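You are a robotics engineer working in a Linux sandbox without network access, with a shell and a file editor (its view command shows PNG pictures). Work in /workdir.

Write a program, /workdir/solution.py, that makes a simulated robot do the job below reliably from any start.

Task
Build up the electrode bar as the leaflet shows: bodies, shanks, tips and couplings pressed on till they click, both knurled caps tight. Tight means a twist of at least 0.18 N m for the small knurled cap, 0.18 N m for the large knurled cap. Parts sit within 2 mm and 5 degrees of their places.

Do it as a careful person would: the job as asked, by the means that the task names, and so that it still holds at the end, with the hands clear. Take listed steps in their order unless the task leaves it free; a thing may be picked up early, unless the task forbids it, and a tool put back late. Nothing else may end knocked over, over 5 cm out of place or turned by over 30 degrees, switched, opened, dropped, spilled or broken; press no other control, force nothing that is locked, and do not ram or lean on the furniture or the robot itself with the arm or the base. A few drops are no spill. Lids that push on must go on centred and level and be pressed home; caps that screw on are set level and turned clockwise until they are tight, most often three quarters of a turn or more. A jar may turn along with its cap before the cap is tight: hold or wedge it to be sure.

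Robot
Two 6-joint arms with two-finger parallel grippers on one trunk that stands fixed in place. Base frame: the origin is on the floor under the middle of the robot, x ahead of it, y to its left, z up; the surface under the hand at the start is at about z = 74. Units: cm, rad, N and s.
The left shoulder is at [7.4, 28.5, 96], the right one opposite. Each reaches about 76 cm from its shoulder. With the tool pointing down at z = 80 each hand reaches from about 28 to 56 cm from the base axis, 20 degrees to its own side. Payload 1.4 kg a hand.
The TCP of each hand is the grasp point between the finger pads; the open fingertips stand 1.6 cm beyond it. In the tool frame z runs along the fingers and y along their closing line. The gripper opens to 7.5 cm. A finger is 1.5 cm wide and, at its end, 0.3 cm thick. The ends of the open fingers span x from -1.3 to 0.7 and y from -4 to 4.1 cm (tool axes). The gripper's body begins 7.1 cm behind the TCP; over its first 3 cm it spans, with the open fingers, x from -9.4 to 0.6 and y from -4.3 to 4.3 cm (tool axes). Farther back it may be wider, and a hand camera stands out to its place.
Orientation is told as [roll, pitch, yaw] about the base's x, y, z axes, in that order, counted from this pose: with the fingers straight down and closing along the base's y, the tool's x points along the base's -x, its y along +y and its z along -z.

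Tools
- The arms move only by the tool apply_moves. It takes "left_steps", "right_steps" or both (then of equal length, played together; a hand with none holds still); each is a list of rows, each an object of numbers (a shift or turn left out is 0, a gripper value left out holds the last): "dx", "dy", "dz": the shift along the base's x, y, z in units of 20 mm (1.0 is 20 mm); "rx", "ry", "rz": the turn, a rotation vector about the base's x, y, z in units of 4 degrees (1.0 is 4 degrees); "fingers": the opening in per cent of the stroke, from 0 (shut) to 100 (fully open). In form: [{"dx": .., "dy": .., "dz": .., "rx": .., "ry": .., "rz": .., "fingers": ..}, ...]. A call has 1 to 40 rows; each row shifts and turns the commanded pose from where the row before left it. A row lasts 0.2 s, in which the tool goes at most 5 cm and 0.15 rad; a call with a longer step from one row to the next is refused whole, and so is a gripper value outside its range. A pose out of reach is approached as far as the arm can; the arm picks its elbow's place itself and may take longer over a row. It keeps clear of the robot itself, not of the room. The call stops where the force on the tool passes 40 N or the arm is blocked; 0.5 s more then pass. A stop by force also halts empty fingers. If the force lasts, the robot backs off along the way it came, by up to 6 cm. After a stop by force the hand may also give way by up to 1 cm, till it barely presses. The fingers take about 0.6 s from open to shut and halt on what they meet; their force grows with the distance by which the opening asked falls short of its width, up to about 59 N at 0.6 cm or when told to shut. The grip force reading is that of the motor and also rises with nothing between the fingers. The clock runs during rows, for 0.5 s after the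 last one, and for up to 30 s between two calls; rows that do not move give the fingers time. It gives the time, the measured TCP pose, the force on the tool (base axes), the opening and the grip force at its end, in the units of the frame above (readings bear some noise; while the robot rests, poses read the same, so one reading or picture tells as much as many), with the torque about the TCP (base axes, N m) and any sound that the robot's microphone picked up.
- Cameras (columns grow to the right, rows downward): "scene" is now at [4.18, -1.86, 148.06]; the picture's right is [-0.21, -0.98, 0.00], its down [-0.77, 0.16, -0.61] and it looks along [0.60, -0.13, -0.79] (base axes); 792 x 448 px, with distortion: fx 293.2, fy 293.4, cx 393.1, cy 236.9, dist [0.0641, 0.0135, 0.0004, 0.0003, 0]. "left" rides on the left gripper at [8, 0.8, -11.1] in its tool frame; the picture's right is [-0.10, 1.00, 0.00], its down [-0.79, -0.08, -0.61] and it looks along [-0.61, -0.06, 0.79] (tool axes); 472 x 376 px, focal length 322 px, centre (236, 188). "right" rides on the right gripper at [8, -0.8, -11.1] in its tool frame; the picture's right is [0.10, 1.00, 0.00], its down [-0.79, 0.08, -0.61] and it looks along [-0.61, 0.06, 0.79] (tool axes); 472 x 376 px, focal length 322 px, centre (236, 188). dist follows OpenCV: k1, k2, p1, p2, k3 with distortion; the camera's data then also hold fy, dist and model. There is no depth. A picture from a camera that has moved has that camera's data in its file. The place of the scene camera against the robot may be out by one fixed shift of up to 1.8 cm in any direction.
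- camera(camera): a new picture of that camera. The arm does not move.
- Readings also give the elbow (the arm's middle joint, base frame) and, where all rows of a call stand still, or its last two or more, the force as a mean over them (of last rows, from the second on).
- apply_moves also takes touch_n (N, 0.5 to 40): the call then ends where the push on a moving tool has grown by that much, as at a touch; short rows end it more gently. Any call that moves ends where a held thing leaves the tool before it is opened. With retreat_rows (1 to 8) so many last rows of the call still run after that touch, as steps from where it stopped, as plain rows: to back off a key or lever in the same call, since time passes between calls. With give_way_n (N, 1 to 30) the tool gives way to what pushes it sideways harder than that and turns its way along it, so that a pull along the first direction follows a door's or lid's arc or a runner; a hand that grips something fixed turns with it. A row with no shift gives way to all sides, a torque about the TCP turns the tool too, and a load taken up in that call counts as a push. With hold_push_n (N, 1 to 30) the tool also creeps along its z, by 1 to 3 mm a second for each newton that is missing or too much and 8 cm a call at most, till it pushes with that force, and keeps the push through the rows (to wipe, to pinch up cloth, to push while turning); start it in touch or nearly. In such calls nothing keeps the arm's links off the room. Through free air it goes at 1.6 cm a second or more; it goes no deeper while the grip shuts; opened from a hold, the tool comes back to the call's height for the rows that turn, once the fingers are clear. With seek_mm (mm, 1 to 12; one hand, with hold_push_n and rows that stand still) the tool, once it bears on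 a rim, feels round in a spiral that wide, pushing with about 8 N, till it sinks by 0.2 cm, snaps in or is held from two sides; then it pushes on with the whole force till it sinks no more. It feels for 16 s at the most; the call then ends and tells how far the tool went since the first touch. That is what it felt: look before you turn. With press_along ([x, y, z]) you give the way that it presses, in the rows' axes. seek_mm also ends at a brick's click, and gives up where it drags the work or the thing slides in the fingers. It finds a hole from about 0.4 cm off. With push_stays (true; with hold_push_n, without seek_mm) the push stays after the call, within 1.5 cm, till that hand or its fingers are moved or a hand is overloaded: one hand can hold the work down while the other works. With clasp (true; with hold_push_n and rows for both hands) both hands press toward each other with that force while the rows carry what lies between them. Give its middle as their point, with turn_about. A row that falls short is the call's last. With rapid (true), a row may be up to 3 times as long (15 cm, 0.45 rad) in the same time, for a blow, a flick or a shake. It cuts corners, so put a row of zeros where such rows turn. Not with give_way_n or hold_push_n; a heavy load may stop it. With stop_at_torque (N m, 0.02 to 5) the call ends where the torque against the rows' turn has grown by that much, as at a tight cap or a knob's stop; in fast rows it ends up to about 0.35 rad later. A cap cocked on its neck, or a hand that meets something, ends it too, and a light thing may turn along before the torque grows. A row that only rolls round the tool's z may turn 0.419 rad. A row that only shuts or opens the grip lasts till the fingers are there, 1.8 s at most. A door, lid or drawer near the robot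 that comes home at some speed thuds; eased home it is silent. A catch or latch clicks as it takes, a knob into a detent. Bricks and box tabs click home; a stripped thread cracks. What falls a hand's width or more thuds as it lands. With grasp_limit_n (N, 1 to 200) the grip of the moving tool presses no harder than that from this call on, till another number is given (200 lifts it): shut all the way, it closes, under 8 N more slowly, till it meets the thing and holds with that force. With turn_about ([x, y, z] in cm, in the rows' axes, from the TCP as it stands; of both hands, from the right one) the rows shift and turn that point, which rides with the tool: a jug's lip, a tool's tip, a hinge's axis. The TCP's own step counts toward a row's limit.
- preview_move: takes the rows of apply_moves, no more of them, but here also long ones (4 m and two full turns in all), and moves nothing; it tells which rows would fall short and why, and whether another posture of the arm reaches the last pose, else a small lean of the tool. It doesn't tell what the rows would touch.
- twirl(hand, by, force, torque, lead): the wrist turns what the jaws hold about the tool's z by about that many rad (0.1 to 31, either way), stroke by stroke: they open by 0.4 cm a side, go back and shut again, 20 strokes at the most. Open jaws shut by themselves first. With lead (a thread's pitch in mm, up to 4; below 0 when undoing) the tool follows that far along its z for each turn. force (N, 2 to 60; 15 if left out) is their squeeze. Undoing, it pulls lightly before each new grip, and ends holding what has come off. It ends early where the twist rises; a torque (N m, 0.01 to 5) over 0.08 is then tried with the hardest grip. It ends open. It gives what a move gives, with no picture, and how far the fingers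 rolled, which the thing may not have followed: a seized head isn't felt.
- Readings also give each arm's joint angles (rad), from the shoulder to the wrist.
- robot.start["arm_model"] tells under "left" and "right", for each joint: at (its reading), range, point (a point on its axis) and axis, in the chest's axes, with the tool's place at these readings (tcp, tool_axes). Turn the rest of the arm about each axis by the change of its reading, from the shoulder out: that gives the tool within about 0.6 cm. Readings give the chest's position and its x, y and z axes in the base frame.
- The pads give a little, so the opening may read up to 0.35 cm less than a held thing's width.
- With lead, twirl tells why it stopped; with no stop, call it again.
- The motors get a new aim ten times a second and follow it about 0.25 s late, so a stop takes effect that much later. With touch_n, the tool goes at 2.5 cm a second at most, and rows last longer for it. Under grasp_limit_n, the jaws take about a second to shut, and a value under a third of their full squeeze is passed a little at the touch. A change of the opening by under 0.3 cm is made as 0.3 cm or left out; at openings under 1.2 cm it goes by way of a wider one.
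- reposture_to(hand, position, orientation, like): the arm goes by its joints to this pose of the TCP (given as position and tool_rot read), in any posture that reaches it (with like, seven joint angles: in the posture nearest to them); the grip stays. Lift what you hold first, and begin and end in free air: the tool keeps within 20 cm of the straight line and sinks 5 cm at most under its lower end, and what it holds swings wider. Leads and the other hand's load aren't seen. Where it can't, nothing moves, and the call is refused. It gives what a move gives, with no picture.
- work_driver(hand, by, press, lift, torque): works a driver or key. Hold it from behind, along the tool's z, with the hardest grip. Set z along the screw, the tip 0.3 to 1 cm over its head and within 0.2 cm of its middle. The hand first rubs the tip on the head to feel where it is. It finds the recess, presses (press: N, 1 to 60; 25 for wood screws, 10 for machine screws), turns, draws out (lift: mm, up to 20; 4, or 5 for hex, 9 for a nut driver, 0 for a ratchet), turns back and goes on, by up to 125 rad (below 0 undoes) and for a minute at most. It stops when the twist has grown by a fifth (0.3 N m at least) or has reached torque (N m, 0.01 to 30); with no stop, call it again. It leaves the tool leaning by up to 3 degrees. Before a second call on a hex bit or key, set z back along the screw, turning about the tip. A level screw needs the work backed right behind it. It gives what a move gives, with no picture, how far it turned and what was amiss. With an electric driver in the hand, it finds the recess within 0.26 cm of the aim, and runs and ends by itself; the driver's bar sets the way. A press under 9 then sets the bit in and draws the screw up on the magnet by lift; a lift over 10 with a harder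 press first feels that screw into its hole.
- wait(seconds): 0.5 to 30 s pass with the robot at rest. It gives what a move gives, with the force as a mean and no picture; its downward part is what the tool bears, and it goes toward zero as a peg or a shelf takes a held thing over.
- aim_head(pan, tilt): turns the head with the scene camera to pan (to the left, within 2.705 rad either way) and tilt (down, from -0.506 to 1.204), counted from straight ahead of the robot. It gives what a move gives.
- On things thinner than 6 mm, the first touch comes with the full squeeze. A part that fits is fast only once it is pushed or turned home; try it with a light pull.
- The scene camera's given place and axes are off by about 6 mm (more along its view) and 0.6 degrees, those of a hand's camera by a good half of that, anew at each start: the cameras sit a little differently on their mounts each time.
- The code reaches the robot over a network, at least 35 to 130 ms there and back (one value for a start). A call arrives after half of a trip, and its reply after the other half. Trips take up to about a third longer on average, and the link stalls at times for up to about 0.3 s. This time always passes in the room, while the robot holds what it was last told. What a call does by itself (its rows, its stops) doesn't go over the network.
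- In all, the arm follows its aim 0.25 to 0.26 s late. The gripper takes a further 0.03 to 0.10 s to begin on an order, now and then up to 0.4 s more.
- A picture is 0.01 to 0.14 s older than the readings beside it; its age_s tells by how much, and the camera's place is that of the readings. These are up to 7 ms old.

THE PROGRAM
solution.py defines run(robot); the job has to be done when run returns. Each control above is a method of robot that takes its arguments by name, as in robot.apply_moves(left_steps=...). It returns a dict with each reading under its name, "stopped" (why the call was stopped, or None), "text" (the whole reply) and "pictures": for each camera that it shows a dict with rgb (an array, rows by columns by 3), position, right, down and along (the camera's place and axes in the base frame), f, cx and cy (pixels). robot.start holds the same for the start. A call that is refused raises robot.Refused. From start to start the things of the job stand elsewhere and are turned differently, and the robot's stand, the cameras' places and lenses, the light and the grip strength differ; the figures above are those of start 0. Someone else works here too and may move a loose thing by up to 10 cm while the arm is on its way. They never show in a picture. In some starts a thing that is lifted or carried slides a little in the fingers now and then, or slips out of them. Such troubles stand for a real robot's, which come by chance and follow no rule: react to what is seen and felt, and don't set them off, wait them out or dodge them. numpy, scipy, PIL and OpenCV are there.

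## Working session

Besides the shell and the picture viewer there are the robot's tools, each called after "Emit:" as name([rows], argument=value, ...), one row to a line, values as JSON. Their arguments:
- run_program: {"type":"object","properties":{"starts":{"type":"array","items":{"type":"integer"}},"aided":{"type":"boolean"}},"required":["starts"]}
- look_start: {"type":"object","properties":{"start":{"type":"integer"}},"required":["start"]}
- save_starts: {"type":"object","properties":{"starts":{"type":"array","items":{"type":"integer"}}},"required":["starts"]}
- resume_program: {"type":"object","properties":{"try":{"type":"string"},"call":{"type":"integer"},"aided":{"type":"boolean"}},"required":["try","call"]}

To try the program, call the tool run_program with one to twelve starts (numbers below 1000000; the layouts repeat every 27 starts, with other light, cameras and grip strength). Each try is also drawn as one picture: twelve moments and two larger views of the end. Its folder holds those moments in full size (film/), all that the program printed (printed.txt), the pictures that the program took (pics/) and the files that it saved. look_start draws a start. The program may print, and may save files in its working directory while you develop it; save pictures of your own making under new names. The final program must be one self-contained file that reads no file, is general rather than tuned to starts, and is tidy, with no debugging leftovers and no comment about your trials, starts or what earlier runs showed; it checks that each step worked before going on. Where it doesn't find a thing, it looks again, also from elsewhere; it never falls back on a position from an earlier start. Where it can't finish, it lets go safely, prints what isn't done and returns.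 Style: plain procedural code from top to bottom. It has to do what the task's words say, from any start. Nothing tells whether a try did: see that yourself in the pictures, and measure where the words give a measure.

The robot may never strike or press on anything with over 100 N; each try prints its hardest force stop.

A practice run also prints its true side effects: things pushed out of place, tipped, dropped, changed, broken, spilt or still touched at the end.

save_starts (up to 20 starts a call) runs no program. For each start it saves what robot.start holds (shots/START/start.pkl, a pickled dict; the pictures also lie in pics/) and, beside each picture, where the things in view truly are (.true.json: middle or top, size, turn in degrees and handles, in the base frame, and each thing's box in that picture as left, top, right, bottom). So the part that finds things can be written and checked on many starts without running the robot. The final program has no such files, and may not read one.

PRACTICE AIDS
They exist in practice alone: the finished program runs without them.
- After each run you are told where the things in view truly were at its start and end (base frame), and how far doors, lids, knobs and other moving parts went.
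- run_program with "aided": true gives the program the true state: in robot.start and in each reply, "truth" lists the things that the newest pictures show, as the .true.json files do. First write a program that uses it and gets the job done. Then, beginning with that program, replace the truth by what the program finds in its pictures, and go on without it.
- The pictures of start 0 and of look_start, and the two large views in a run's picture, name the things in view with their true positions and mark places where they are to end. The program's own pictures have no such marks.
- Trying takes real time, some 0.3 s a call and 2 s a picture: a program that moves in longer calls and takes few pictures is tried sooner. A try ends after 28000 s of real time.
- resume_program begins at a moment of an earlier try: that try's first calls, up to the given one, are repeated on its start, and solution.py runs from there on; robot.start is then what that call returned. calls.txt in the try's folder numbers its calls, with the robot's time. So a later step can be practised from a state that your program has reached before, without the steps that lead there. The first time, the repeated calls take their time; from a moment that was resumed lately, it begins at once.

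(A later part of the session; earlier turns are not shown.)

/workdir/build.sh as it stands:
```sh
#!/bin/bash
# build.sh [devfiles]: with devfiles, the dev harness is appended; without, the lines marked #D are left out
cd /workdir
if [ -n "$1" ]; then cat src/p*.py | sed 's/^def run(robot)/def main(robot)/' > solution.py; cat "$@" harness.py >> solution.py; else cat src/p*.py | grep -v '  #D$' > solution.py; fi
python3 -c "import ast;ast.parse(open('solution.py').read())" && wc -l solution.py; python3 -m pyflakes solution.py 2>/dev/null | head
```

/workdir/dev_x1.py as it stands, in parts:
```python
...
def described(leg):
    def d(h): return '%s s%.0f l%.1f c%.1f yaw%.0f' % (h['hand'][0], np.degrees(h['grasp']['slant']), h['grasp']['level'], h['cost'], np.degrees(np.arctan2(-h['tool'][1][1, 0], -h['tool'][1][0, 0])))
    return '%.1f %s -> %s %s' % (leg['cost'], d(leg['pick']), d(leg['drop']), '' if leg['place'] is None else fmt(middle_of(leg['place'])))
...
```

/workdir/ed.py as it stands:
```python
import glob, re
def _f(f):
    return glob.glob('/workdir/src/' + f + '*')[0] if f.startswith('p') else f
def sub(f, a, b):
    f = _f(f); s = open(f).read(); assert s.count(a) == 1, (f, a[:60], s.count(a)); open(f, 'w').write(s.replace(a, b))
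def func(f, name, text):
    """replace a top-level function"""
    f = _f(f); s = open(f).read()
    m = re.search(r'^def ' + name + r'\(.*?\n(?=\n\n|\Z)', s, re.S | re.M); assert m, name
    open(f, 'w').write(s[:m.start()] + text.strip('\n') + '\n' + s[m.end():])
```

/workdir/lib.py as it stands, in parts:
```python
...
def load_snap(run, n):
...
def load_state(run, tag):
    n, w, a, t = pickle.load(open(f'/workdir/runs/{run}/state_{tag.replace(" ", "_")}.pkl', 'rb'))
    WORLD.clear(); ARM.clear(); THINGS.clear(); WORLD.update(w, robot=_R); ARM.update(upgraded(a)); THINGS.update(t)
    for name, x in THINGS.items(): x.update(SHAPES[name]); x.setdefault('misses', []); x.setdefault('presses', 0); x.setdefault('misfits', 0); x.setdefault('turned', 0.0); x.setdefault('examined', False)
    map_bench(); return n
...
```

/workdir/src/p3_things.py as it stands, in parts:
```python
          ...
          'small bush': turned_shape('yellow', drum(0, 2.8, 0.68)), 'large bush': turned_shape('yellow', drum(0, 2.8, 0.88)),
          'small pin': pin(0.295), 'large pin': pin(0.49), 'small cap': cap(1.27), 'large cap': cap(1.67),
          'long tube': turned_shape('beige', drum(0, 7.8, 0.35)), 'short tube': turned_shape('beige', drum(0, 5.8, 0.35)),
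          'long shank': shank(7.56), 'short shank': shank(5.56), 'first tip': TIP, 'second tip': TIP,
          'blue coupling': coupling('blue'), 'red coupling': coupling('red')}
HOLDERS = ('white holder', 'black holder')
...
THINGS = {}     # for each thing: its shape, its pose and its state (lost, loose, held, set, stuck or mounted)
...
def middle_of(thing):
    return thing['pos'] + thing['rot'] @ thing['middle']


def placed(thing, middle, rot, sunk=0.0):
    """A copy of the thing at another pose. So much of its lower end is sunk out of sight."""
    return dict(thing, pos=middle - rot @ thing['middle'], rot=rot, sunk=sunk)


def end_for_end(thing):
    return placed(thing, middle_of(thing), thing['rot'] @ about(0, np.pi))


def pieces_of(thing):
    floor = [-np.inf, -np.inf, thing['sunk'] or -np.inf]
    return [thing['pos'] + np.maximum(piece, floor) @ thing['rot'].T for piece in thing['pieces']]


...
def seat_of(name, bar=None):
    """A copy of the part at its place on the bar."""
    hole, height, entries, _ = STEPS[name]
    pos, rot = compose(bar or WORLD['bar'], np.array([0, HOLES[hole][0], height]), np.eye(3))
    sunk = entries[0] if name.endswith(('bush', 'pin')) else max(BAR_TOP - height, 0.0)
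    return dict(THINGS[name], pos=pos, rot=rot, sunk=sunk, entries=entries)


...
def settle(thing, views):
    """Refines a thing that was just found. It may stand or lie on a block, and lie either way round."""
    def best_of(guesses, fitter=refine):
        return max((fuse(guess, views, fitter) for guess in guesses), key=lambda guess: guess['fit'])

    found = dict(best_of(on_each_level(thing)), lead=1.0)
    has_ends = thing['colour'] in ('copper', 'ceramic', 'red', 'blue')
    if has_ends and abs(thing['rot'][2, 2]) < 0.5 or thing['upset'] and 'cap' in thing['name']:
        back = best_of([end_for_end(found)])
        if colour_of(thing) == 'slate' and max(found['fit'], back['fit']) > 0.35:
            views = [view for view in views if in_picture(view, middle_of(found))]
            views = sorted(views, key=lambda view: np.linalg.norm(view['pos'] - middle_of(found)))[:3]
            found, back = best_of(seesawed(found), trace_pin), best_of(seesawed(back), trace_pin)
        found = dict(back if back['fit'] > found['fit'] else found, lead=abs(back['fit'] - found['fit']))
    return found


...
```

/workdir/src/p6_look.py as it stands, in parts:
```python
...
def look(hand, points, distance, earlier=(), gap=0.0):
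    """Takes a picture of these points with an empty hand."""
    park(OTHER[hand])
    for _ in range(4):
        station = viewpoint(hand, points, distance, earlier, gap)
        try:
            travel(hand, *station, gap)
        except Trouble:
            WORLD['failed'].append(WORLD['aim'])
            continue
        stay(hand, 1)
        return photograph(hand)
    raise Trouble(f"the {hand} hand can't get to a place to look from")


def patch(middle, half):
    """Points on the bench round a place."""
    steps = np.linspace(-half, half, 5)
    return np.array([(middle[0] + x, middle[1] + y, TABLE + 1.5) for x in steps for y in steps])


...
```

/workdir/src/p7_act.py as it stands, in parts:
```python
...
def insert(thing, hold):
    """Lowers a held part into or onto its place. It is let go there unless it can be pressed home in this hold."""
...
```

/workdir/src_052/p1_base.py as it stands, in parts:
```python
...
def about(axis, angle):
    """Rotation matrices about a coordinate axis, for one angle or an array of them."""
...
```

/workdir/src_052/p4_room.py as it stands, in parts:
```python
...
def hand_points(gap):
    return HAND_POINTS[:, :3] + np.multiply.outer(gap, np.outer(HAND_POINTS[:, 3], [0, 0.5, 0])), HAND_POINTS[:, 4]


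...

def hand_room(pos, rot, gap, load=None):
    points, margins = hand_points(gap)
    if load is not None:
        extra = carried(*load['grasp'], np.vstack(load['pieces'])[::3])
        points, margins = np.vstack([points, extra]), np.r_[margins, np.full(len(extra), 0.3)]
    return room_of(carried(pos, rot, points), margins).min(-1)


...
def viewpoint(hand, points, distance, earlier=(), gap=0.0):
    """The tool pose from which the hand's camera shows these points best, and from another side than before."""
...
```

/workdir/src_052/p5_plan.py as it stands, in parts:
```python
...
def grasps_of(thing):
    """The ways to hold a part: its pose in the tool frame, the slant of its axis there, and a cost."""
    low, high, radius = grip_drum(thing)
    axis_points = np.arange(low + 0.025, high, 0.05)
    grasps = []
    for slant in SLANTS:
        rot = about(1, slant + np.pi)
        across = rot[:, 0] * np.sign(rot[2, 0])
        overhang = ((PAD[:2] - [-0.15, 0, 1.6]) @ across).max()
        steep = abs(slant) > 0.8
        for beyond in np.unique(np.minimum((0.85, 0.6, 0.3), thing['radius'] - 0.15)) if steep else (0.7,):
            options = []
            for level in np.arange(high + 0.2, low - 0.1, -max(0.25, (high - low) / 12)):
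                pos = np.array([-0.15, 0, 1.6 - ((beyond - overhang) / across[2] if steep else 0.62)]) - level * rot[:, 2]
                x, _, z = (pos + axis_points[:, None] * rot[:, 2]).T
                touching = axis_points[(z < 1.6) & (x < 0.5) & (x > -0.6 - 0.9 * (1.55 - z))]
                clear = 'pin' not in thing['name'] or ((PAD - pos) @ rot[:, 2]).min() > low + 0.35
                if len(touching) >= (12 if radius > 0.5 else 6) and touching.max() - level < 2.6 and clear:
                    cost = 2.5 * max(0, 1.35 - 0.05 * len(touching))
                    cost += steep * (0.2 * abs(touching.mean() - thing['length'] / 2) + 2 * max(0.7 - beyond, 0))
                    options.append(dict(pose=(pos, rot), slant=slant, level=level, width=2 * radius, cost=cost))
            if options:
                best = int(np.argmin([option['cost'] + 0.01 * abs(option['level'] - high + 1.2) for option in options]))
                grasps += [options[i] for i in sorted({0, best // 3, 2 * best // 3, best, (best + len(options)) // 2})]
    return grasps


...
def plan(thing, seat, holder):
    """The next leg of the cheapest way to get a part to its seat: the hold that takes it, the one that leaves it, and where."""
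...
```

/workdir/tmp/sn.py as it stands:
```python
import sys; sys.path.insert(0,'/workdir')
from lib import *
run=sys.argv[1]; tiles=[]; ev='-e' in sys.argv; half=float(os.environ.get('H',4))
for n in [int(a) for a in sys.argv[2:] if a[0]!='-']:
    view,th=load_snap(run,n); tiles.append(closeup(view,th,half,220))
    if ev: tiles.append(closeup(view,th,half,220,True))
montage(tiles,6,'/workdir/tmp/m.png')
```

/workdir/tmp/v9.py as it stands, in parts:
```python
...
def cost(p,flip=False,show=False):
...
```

View /workdir/tmp/m.png

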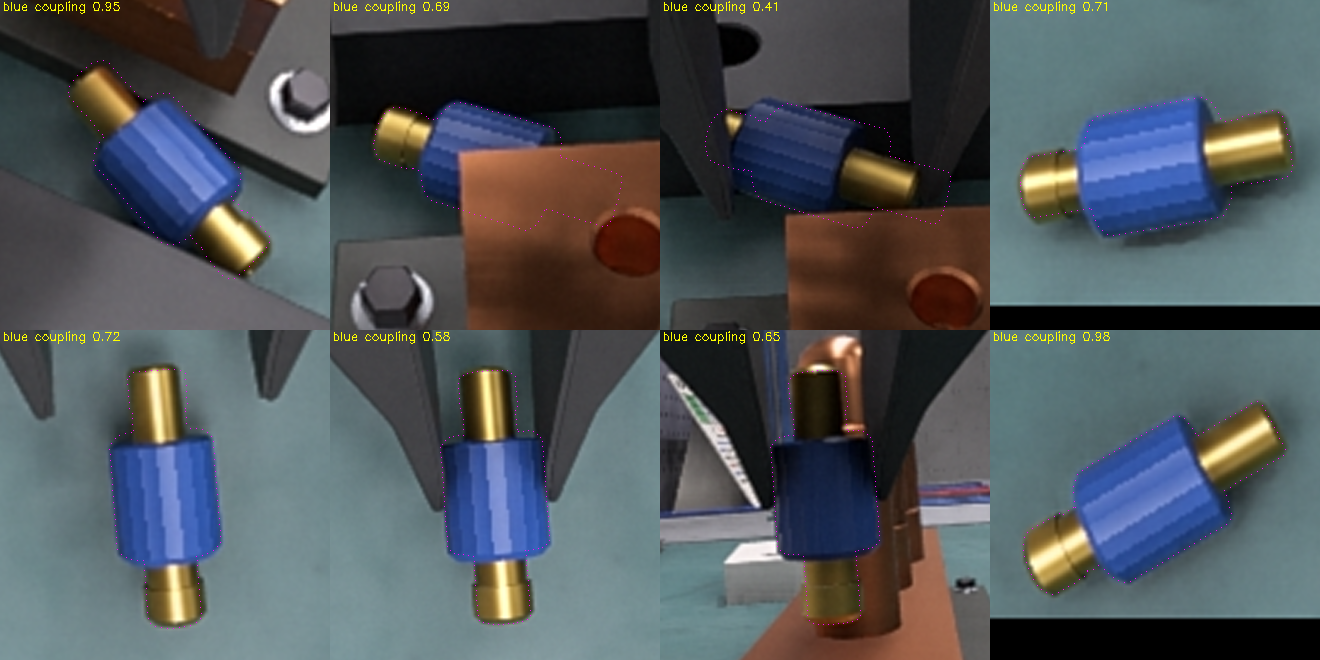

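```bash
cd /workdir; grep -n "hand_room(" src/p4*.py | cut -c1-160; python3 - <<'EOF'
from ed import *
sub('p3','''        back = best_of([end_for_end(found)])
''','''        back = best_of([end_for_end(found)])
        if back['fit'] > found['fit']:
            found = max(found, best_of([end_for_end(back)]), key=lambda guess: guess['fit'])
''')
sub('p4','''def hand_room(pos, rot, gap, load=None):
    points, margins = hand_points(gap)
''','''def hand_room(pos, rot, gap, load=None):
    """A hand's spare room to the things and to the bench, at one pose or many. Long lists are halved to save memory."""
    if np.size(gap) > 1000:
        return np.hstack([hand_room(*half) for half in zip(*(np.array_split(whole, 2) for whole in (pos, rot, gap)))])
    points, margins = hand_points(gap)
''')
EOF
cat > tmp/mem.py <<'EOF'
import sys,time,tracemalloc; sys.path.insert(0,'/workdir')
from lib import *
def m(tag,f):
    tracemalloc.start(); t=time.time(); r=f(); print(tag,'%.1fs'%(time.time()-t),tracemalloc.get_traced_memory()[1]//10**6,'MB'); tracemalloc.stop(); return r
view,th=load_snap('053_start23',925)
pre=placed(th,middle_of(th)+[0.2,-0.5,0],about(2,-0.6)@end_for_end(th)['rot'])
for g in (th,pre):
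    f=settle(g,[view]); print(f['fit'],f['lead'],f['rot'][:,2]@th['rot'][:,2])
load_state('053_start23','small pin'); th=THINGS['large pin']
r=m('plan pin',lambda:plan(th,seat_of('large pin'),None)); print(described(r))
th=THINGS['blue coupling']; r=m('plan coupling',lambda:plan(th,seat_of('blue coupling'),None)); print(described(r))
m('viewpoint',lambda:viewpoint('left',patch(middle_of(th),12),30,[],0.0))
m('viewpoint',lambda:viewpoint('left',np.vstack(pieces_of(th))[::7],19,[],0.0))
EOF
python3 tmp/mem.py
```

```text
79:def hand_room(pos, rot, gap, load=None):
137:    room = np.minimum(hand_room(pos, rot, arm['gap'], THINGS.get(arm['held'])).min(0), motor_room(hand, pos, rot, angles))
165:        if min(hand_room(*pose(hand), between)[0] for between in gaps) > 0.5:
230:        if min(hand_room(pos[i], rot[i], max(gap, 3), THINGS.get(ARM[hand]['held']))) > 1.0 and pos[i][2] > TABLE + 7:
0.974999025000975 0.2655980250002655 -0.9998520349938019
0.19469007079665487 0.06856407079652874 0.8253356153445305
  bred rate_grips left cost 1.2 reach 0.95 room 0.40 depth 0.54 width 1.7 (-78.4 14.4 20.9) (2.24 -0.07 0.54)
  bred rate_grips right cost 0.9 reach 2.11 room 0.30 depth 0.52 width 1.7 (103.3 31.5 -15.3) (2.66 -0.11 0.52)
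plan pin 5.8s 105 MB
20.5 r snan l2.7 c0.9 yaw113 -> l s0 l4.0 c2.3 yaw-140 
  bred rate_grips left cost 2.3 reach 1.15 room 0.31 depth 0.56 width 4.8 (-98.8 29.9 -1.16) (2.65 0.23 0.16)
  bred rate_grips right cost 6.5 reach 0.79 room -0.02 depth 0.44 width 2.0 (-26.1 28.8 43.5) (3.15 -0.38 0.44)
plan coupling 6.3s 110 MB
9.6 l snan l2.7 c2.3 yaw-98 -> l s0 l3.5 c1.8 yaw-0 
viewpoint 0.0s 2 MB
viewpoint 0.0s 7 MB
```

```bash
cd /workdir; awk '/== small pin/,/== large pin/' runs/053_start106/out.txt | cut -c1-130 | head -24; echo; awk '/== short shank/,/== first tip/' runs/053_start106/out.txt | cut -c1-150 | grep -v "peck\|held" | head -24; echo; awk '/== first tip/,/== end/' runs/053_start105/out.txt | grep -v "peck\|held\|plan\|take\|examine\|seat\|shut" | cut -c1-150 | head -50
```

```text
== small pin t 401.9
  examine (51.3 -42.1 76.1) fit 0.96 seen 1.00 lead 1.00 T[0.31 0.34 -0.02 t0/0] #261
  plan 0.4 r s-25 l3.0 c0.2 yaw-128 -> r s-25 l3.0 c0.2 yaw150 
  take 0.42 0.44 (-0.01 -0.08 -0.00) T[0.30 0.27 -0.02 t0/0] #265
  TROUBLE the small pin isn't between the fingers 265
  examine (51.3 -42.4 76.1) fit 0.97 seen 1.00 lead 1.00 T[0.30 0.00 -0.02 t0/0] #269
  plan 0.4 r s-25 l3.0 c0.2 yaw101 -> r s-25 l3.0 c0.2 yaw150 
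  take 0.43 1.00 (-0.08 0.06 -0.58) T[0.21 0.06 -0.59 t0/0] #273
  #276 shut 0.59 err (0.05 -0.04 -0.04) 0.4deg gap 1.15
  TROUBLE the fingers didn't close on the small pin 279
  examine (51.3 -42.3 76.1) fit 1.00 seen 1.00 lead 1.00 T[0.20 0.08 -0.02 t0/0] #283
  plan 0.7 r s20 l3.2 c0.4 yaw-17 -> r s20 l3.2 c0.4 yaw30 
  take 1.00 0.99 (0.05 -0.03 0.02) T[0.25 0.05 0.00 t0/0] #287
  #290 shut 0.59 err (0.13 -0.01 0.02) 0.3deg gap 0.45
  held 0.78 (-0.00 -0.00 0.09) 0.3deg T[0.24 0.01 -0.07 t0/0] #292 
  plan 0.1 r sinf l0.0 c0.1 yaw13 -> r sinf l0.0 c0.1 yaw30 
  seat (-0.12 0.11 0.03) (-0.22 0.10)
  held 0.69 (-0.04 0.01 0.07) 0.2deg T[0.19 0.32 0.05 t0/1] #296 
  peck 1.6 (-0.12 0.11) from (-0.03 0.01 2.02) to (0.03 0.08 0.58) F (1.50 0.40 0.80)
  in (0.12 0.13 -0.10) F (1.40 2.00 2.80)
  left T[0.09 0.10 -0.03 t0/0]
  over (0.59 0.97 0.63 0.54 0.34 0.36 0.34 0.40) 1.00 (0.07 0.02 0.07) T[0.09 0.10 -0.03 t0/0] #306
== large pin t 474.2

== short shank t 1235.8
  examine (55.8 34.0 75.1) fit 0.95 seen 1.00 lead 0.28 T[0.22 0.19 -0.03 t90/90] #750
  examine (55.8 34.0 75.1) fit 0.96 seen 1.00 lead 0.24 T[0.23 0.15 -0.02 t90/90] #753
  bred rate_grips left cost 1.1 reach 0.85 room 0.51 depth 0.60 width 5.6 (93.3 3.75 -2.08) (2.97 0.30 0.50)
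  plan 22.5 l snan l3.0 c1.1 yaw93 -> l s0 l4.5 cinf yaw0 
  take 0.95 0.97 (-0.00 0.20 -0.12) T[0.22 0.35 -0.14 t91/90] #757
  #762 shut 5.60 err (0.04 0.01 0.23) 0.2deg gap 5.6
  plan inf l s0 l4.5 cinf yaw93 -> l s0 l4.5 cinf yaw0 
  TROUBLE there is no way to bring the short shank to its place 764
  #771 down err (0.22 -0.06 0.06) 0.5deg gap 5.6
  examine (59.9 5.98 75.1) fit 0.91 seen 1.00 lead 0.26 T[0.20 -0.02 -0.03 t90/90] #778
  bred rate_grips left cost 0.8 reach 0.99 room 1.13 depth 0.61 width 5.6 (-30.5 32.0 -0.16) (3.06 -0.40 0.21)
  bred rate_grips right cost 0.8 reach 0.82 room 0.40 depth 0.56 width 2.4 (66.8 49.1 1.20) (3.12 -0.06 0.87)
  plan 8.5 r snan l3.1 c0.8 yaw65 -> l s0 l4.5 cinf yaw0 
  take 0.91 0.88 (-0.31 -0.13 0.08) T[-0.12 -0.14 0.05 t90/90] #782
  #784 over err (-0.00 -0.12 0.38) 0.3deg gap 3.5
  #785 down err (-0.12 -0.25 0.02) 0.7deg gap 3.49
  #786 shut 2.44 err (0.09 -0.32 -0.01) 0.7deg gap 2.11
  plan 0.7 r sinf l0.0 c0.9 yaw66 -> r sinf l0.0 c0.7 yaw-90 
  seat (-0.05 0.07 0.02) (-0.11 -0.01)
  in (0.00 -0.03 0.12) F (-2.90 -1.20 3.20)
  left T[0.09 0.10 -0.14 t0/0]
  over (0.74 0.73 0.84 0.70 0.34 0.31 0.24 0.23) 0.74 (0.19 -0.05 -0.05) T[0.09 0.10 -0.14 t0/0] #806
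  #809 shut 2.14 err (0.03 -0.09 -0.15) 0.5deg gap 2.1

== first tip t 1326.1
  bred rate_grips left cost 10.9 reach 0.45 room 0.31 depth 0.45 width 2.1 (-61.8 55.0 20.5) (1.84 0.03 0.45)
  bred rate_grips right cost 1.8 reach 0.47 room 0.37 depth 0.39 width 1.9 (45.6 52.4 -0.09) (1.57 0.00 0.39)
  no sighting
   !! #850 t=1396.4 apply_moves {} ['heard: pop']
  in (-0.05 -0.07 0.29) F (-2.90 -1.90 9.30)
   !! #854 t=1405.5 apply_moves {} ['heard: snap']
  left T[0.03 -0.01 -0.48 t0/1]
  over (0.73 0.72 0.45 0.94 0.44 0.29) 1.00 (-0.02 -0.04 0.03) T[0.03 -0.01 -0.48 t0/1] #860
  lever 4.0 reach 49.6
  press 10 (-1.40 0.30 9.30) (-0.01 -0.08 -0.01) moved (-0.08 0.05 -0.16)
   !! #866 t=1428.5 apply_moves {} ['heard: snap']
  press 15 (-0.20 -0.40 13.9) (-0.02 -0.08 -0.04) moved (-0.14 0.09 -0.63)
  press 19 (1.60 -0.60 16.8) (-0.04 -0.09 -0.02) moved (-0.18 0.14 -0.70)
  press 23 (1.50 -0.90 21.2) (-0.06 -0.12 0.01) moved (-0.37 0.21 -0.87)
  left T[0.03 -0.01 -0.08 t0/1]
== second tip t 1437.7
  in (-0.14 -0.08 0.21) F (-1.60 -0.40 11.2)
  lever 3.7 reach 52.4
  press 10 (0.10 0.80 11.5) (0.05 -0.06 0.03) moved (0.03 0.00 0.00)
   !! #912 t=1503.7 apply_moves {} ['heard: snap']
  press 15 (1.20 0.80 14.7) (0.11 -0.14 0.03) moved (-0.04 -0.05 -0.46)
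  left T[0.01 -0.01 0.02 t0/1]
== blue coupling t 1508.4
  #937 down err (-0.11 0.09 -0.05) 0.3deg gap 1.85
  in (-0.09 0.25 0.22) F (1.30 0.00 10.3)
  left T[0.04 -0.01 -0.50 t0/0]
  over (0.53 0.59 0.53 0.92 0.58 0.41 0.30) 1.00 (0.02 0.02 0.02) T[0.04 -0.01 -0.50 t0/0] #977
  lever 0.3 reach 48.5
  press 10 (1.20 -0.50 10.1) (0.01 -0.02 0.03) moved (-0.06 0.02 -0.12)
  press 15 (-3.00 -0.60 14.2) (0.04 -0.12 0.03) moved (-0.11 0.03 -0.28)
  press 19 (0.90 -0.60 17.6) (0.07 -0.13 0.00) moved (-0.13 0.06 -0.38)
   !! #984 t=1628.7 apply_moves {} ['heard: snap']
  press 23 (-1.60 0.40 20.7) (0.00 -0.33 0.02) moved (-0.15 0.06 -0.81)
  left T[0.04 -0.01 0.00 t0/0]
== red coupling t 1633.7
  #1007 down err (-0.17 0.01 -0.04) 0.9deg gap 1.88
  in (-0.12 -0.13 0.32) F (1.10 -0.30 8.40)
  left T[0.01 -0.01 -0.60 t0/0]
  over (0.55 0.54 0.49 0.89 0.41 0.37 0.24) 1.00 (0.01 -0.05 -0.00) T[0.01 -0.01 -0.60 t0/0] #1109
  lever 0.1 reach 50.7
  press 10 (-3.20 -0.50 9.80) (0.02 -0.11 0.00) moved (-0.04 -0.03 -0.27)
  press 15 (0.60 0.30 15.0) (0.00 -0.12 0.01) moved (-0.10 -0.05 -0.44)
  press 19 (-1.80 -1.40 18.2) (0.01 -0.15 0.00) moved (-0.13 -0.06 -0.54)
  press 23 (-0.70 -1.00 22.0) (0.15 -0.11 0.00) moved (-0.17 -0.05 -0.61)
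  press 27 (-2.30 -1.60 25.3) (0.22 -0.17 0.00) moved (-0.33 -0.11 -0.81)
  press 30 (-1.70 -0.80 27.7) (0.24 -0.18 0.01) moved (-0.46 -0.15 -1.09)
   !! #1123 t=1858.5 apply_moves {} ['stopped in row 4 (right hand): the arm was blocked (hand on something outside); the commanded pose is now the me
  press 33 (10.7 3.30 3.30) (0.07 0.13 -0.01) moved (-0.07 0.13 -0.29)
  left T[0.01 -0.01 -0.30 t0/0]
```

```bash
cd /workdir; awk '/== red coupling/,/== end/' runs/053_start105/out.txt | grep -v "held" | cut -c1-220 | tail -52 | head -60;  python3 tmp/sn.py 053_start106 265 273 287 -e
```

```text
== red coupling t 1633.7
  examine (35.2 27.1 75.0) fit 0.96 seen 1.00 lead 0.15 T[-0.10 0.26 -0.02 t90/90] #993
  plan 5.1 l s90 l2.2 c0.2 yaw-34 -> l s90 l2.2 c0.2 yaw90 (42.0 24.0 75.0)
  take 1.00 1.00 (0.10 -0.06 0.06) T[0.00 0.20 0.04 t90/90] #997
  #1000 shut 1.96 err (-0.04 0.00 -0.14) 0.5deg gap 1.88
  plan 4.9 l sinf l0.0 c0.0 yaw-34 -> l sinf l0.0 c0.3 yaw90 (42.0 24.0 75.0)
  #1007 down err (-0.17 0.01 -0.04) 0.9deg gap 1.88
  examine (42.4 24.0 75.0) fit 1.00 seen 1.00 lead 0.27 T[0.01 0.22 -0.02 t90/90] #1014
  plan 2.6 l s55 l3.0 c1.1 yaw90 -> l s55 l3.0 c1.5 yaw-0 
  take 1.00 0.97 (-0.06 0.02 0.03) T[-0.05 0.24 0.01 t90/90] #1018
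  #1021 shut 1.96 err (-0.07 -0.05 -0.15) 0.7deg gap 1.85
  plan 0.9 l sinf l0.0 c0.4 yaw90 -> l sinf l0.0 c0.9 yaw-0 
  seat (0.15 0.20 0.03) (-0.04 0.15)
  peck 1.35 (0.15 0.80) from (-0.04 0.06 1.83) to (0.22 -0.23 1.17) F (-0.80 0.00 8.50)
  peck 1.35 (0.15 0.20) from (-0.04 -0.05 1.88) to (0.12 -0.25 1.14) F (-0.60 0.70 8.50)
  peck 1.35 (0.15 0.20) from (0.05 0.01 1.84) to (0.25 -0.18 1.14) F (-0.70 0.30 8.70)
  peck 1.35 (0.15 0.20) from (-0.01 0.05 1.80) to (0.18 -0.14 1.17) F (-0.40 -0.20 8.30)
  peck 1.35 (0.07 0.20) from (0.03 0.07 2.00) to (0.15 -0.22 1.15) F (0.90 -1.40 8.70)
  peck 1.35 (0.27 0.28) from (0.12 -0.10 2.21) to (0.27 -0.34 1.17) F (0.60 -0.80 8.90)
  peck 1.35 (-0.01 0.20) from (-0.03 0.07 1.87) to (0.20 -0.18 1.13) F (-1.00 1.80 7.90)
  peck 1.35 (0.27 0.28) from (-0.03 -0.01 1.78) to (0.23 -0.24 1.18) F (0.60 -0.80 9.00)
  peck 1.35 (-0.05 0.20) from (-0.05 -0.06 1.95) to (-0.12 -0.13 0.32) F (1.10 -0.30 8.40)
  in (-0.12 -0.13 0.32) F (1.10 -0.30 8.40)
  left T[0.01 -0.01 -0.60 t0/0]
  over (0.55 0.54 0.49 0.89 0.41 0.37 0.24) 1.00 (0.01 -0.05 -0.00) T[0.01 -0.01 -0.60 t0/0] #1109
  #1116 shut 1.96 err (-0.08 -0.04 -0.41) 0.1deg gap 1.88
  lever 0.1 reach 50.7
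  press 10 (-3.20 -0.50 9.80) (0.02 -0.11 0.00) moved (-0.04 -0.03 -0.27)
  press 15 (0.60 0.30 15.0) (0.00 -0.12 0.01) moved (-0.10 -0.05 -0.44)
  press 19 (-1.80 -1.40 18.2) (0.01 -0.15 0.00) moved (-0.13 -0.06 -0.54)
  press 23 (-0.70 -1.00 22.0) (0.15 -0.11 0.00) moved (-0.17 -0.05 -0.61)
  press 27 (-2.30 -1.60 25.3) (0.22 -0.17 0.00) moved (-0.33 -0.11 -0.81)
  press 30 (-1.70 -0.80 27.7) (0.24 -0.18 0.01) moved (-0.46 -0.15 -1.09)
   !! #1123 t=1858.5 apply_moves {} ['stopped in row 4 (right hand): the arm was blocked (hand on something outside); the commanded pose is now the measured one']
  press 33 (10.7 3.30 3.30) (0.07 0.13 -0.01) moved (-0.07 0.13 -0.29)
  left T[0.01 -0.01 -0.30 t0/0]
  TROUBLE the red coupling didn't click 1127
  over (0.45 0.49 0.93 0.43 0.41 0.27 0.25) 1.00 (0.06 -0.05 0.04) T[0.01 -0.01 -0.30 t0/0] #1128
  resync r 0 (-0.11 0.09 -0.14) (-0.79 0.30 0.31) bend 32 1129
  over (0.42 0.50 0.92 0.95 0.38 0.32 0.24) 1.00 (0.01 -0.00 0.01) T[0.01 -0.01 -0.30 t0/0] #1131
  #1134 shut 1.96 err (-0.03 0.02 -0.12) 0.3deg gap 1.88
  lever 4.5 reach 51.2
  press 10 (2.10 1.10 7.90) (-0.06 -0.05 0.02) moved (-0.11 -0.11 -0.26)
   !! #1136 t=1877.3 apply_moves {} ['heard: snap']
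  press 15 (1.70 0.50 12.6) (-0.08 0.03 0.04) moved (-0.19 -0.19 -0.58)
  press 19 (0.60 0.50 17.4) (-0.12 -0.04 -0.04) moved (-0.23 -0.21 -0.68)
  press 23 (-0.10 0.60 19.6) (-0.12 -0.05 -0.02) moved (-0.29 -0.23 -0.76)
  left T[0.01 -0.01 0.00 t0/1]
  resync r 1 (0.04 -0.16 0.33) (0.18 0.27 -0.35) bend 87 1143
The electrode bar is built.
== end t 1891.2 clicks 8
```

View /workdir/tmp/m.png

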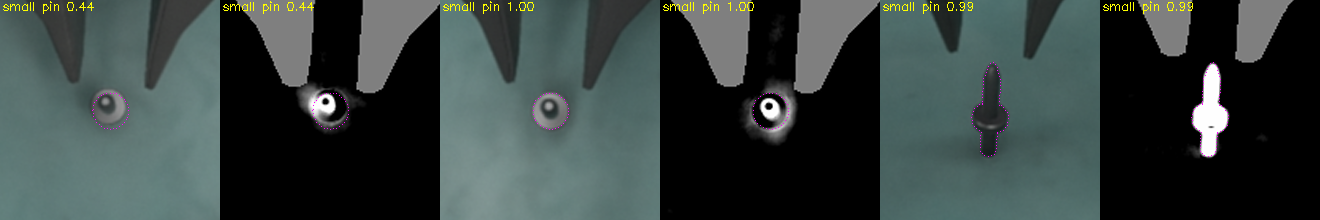

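```bash
cd /workdir; python3 - <<'EOF'
from ed import *
sub('p5','''        steep = abs(slant) > 0.8
''','''        steep, end_on = abs(slant) > 0.8, 'pin' in thing['name'] and -0.8 < slant < -0.3
''')
sub('p5','''                    cost = 2.5 * max(0, 1.35 - 0.05 * len(touching))
''','''                    cost = 2.5 * max(0, 1.35 - 0.05 * len(touching)) + 1.5 * end_on
''')
sub('p5','''    """The ways to hold a part: its pose in the tool frame, the slant of its axis there, and a cost."""''','''    """The ways to hold a part: its pose in the tool frame, its axis's slant there, and a cost. A pin is hard to see end on."""''')
EOF
./build.sh dev_x1.py
```

```text
2554 solution.py
```

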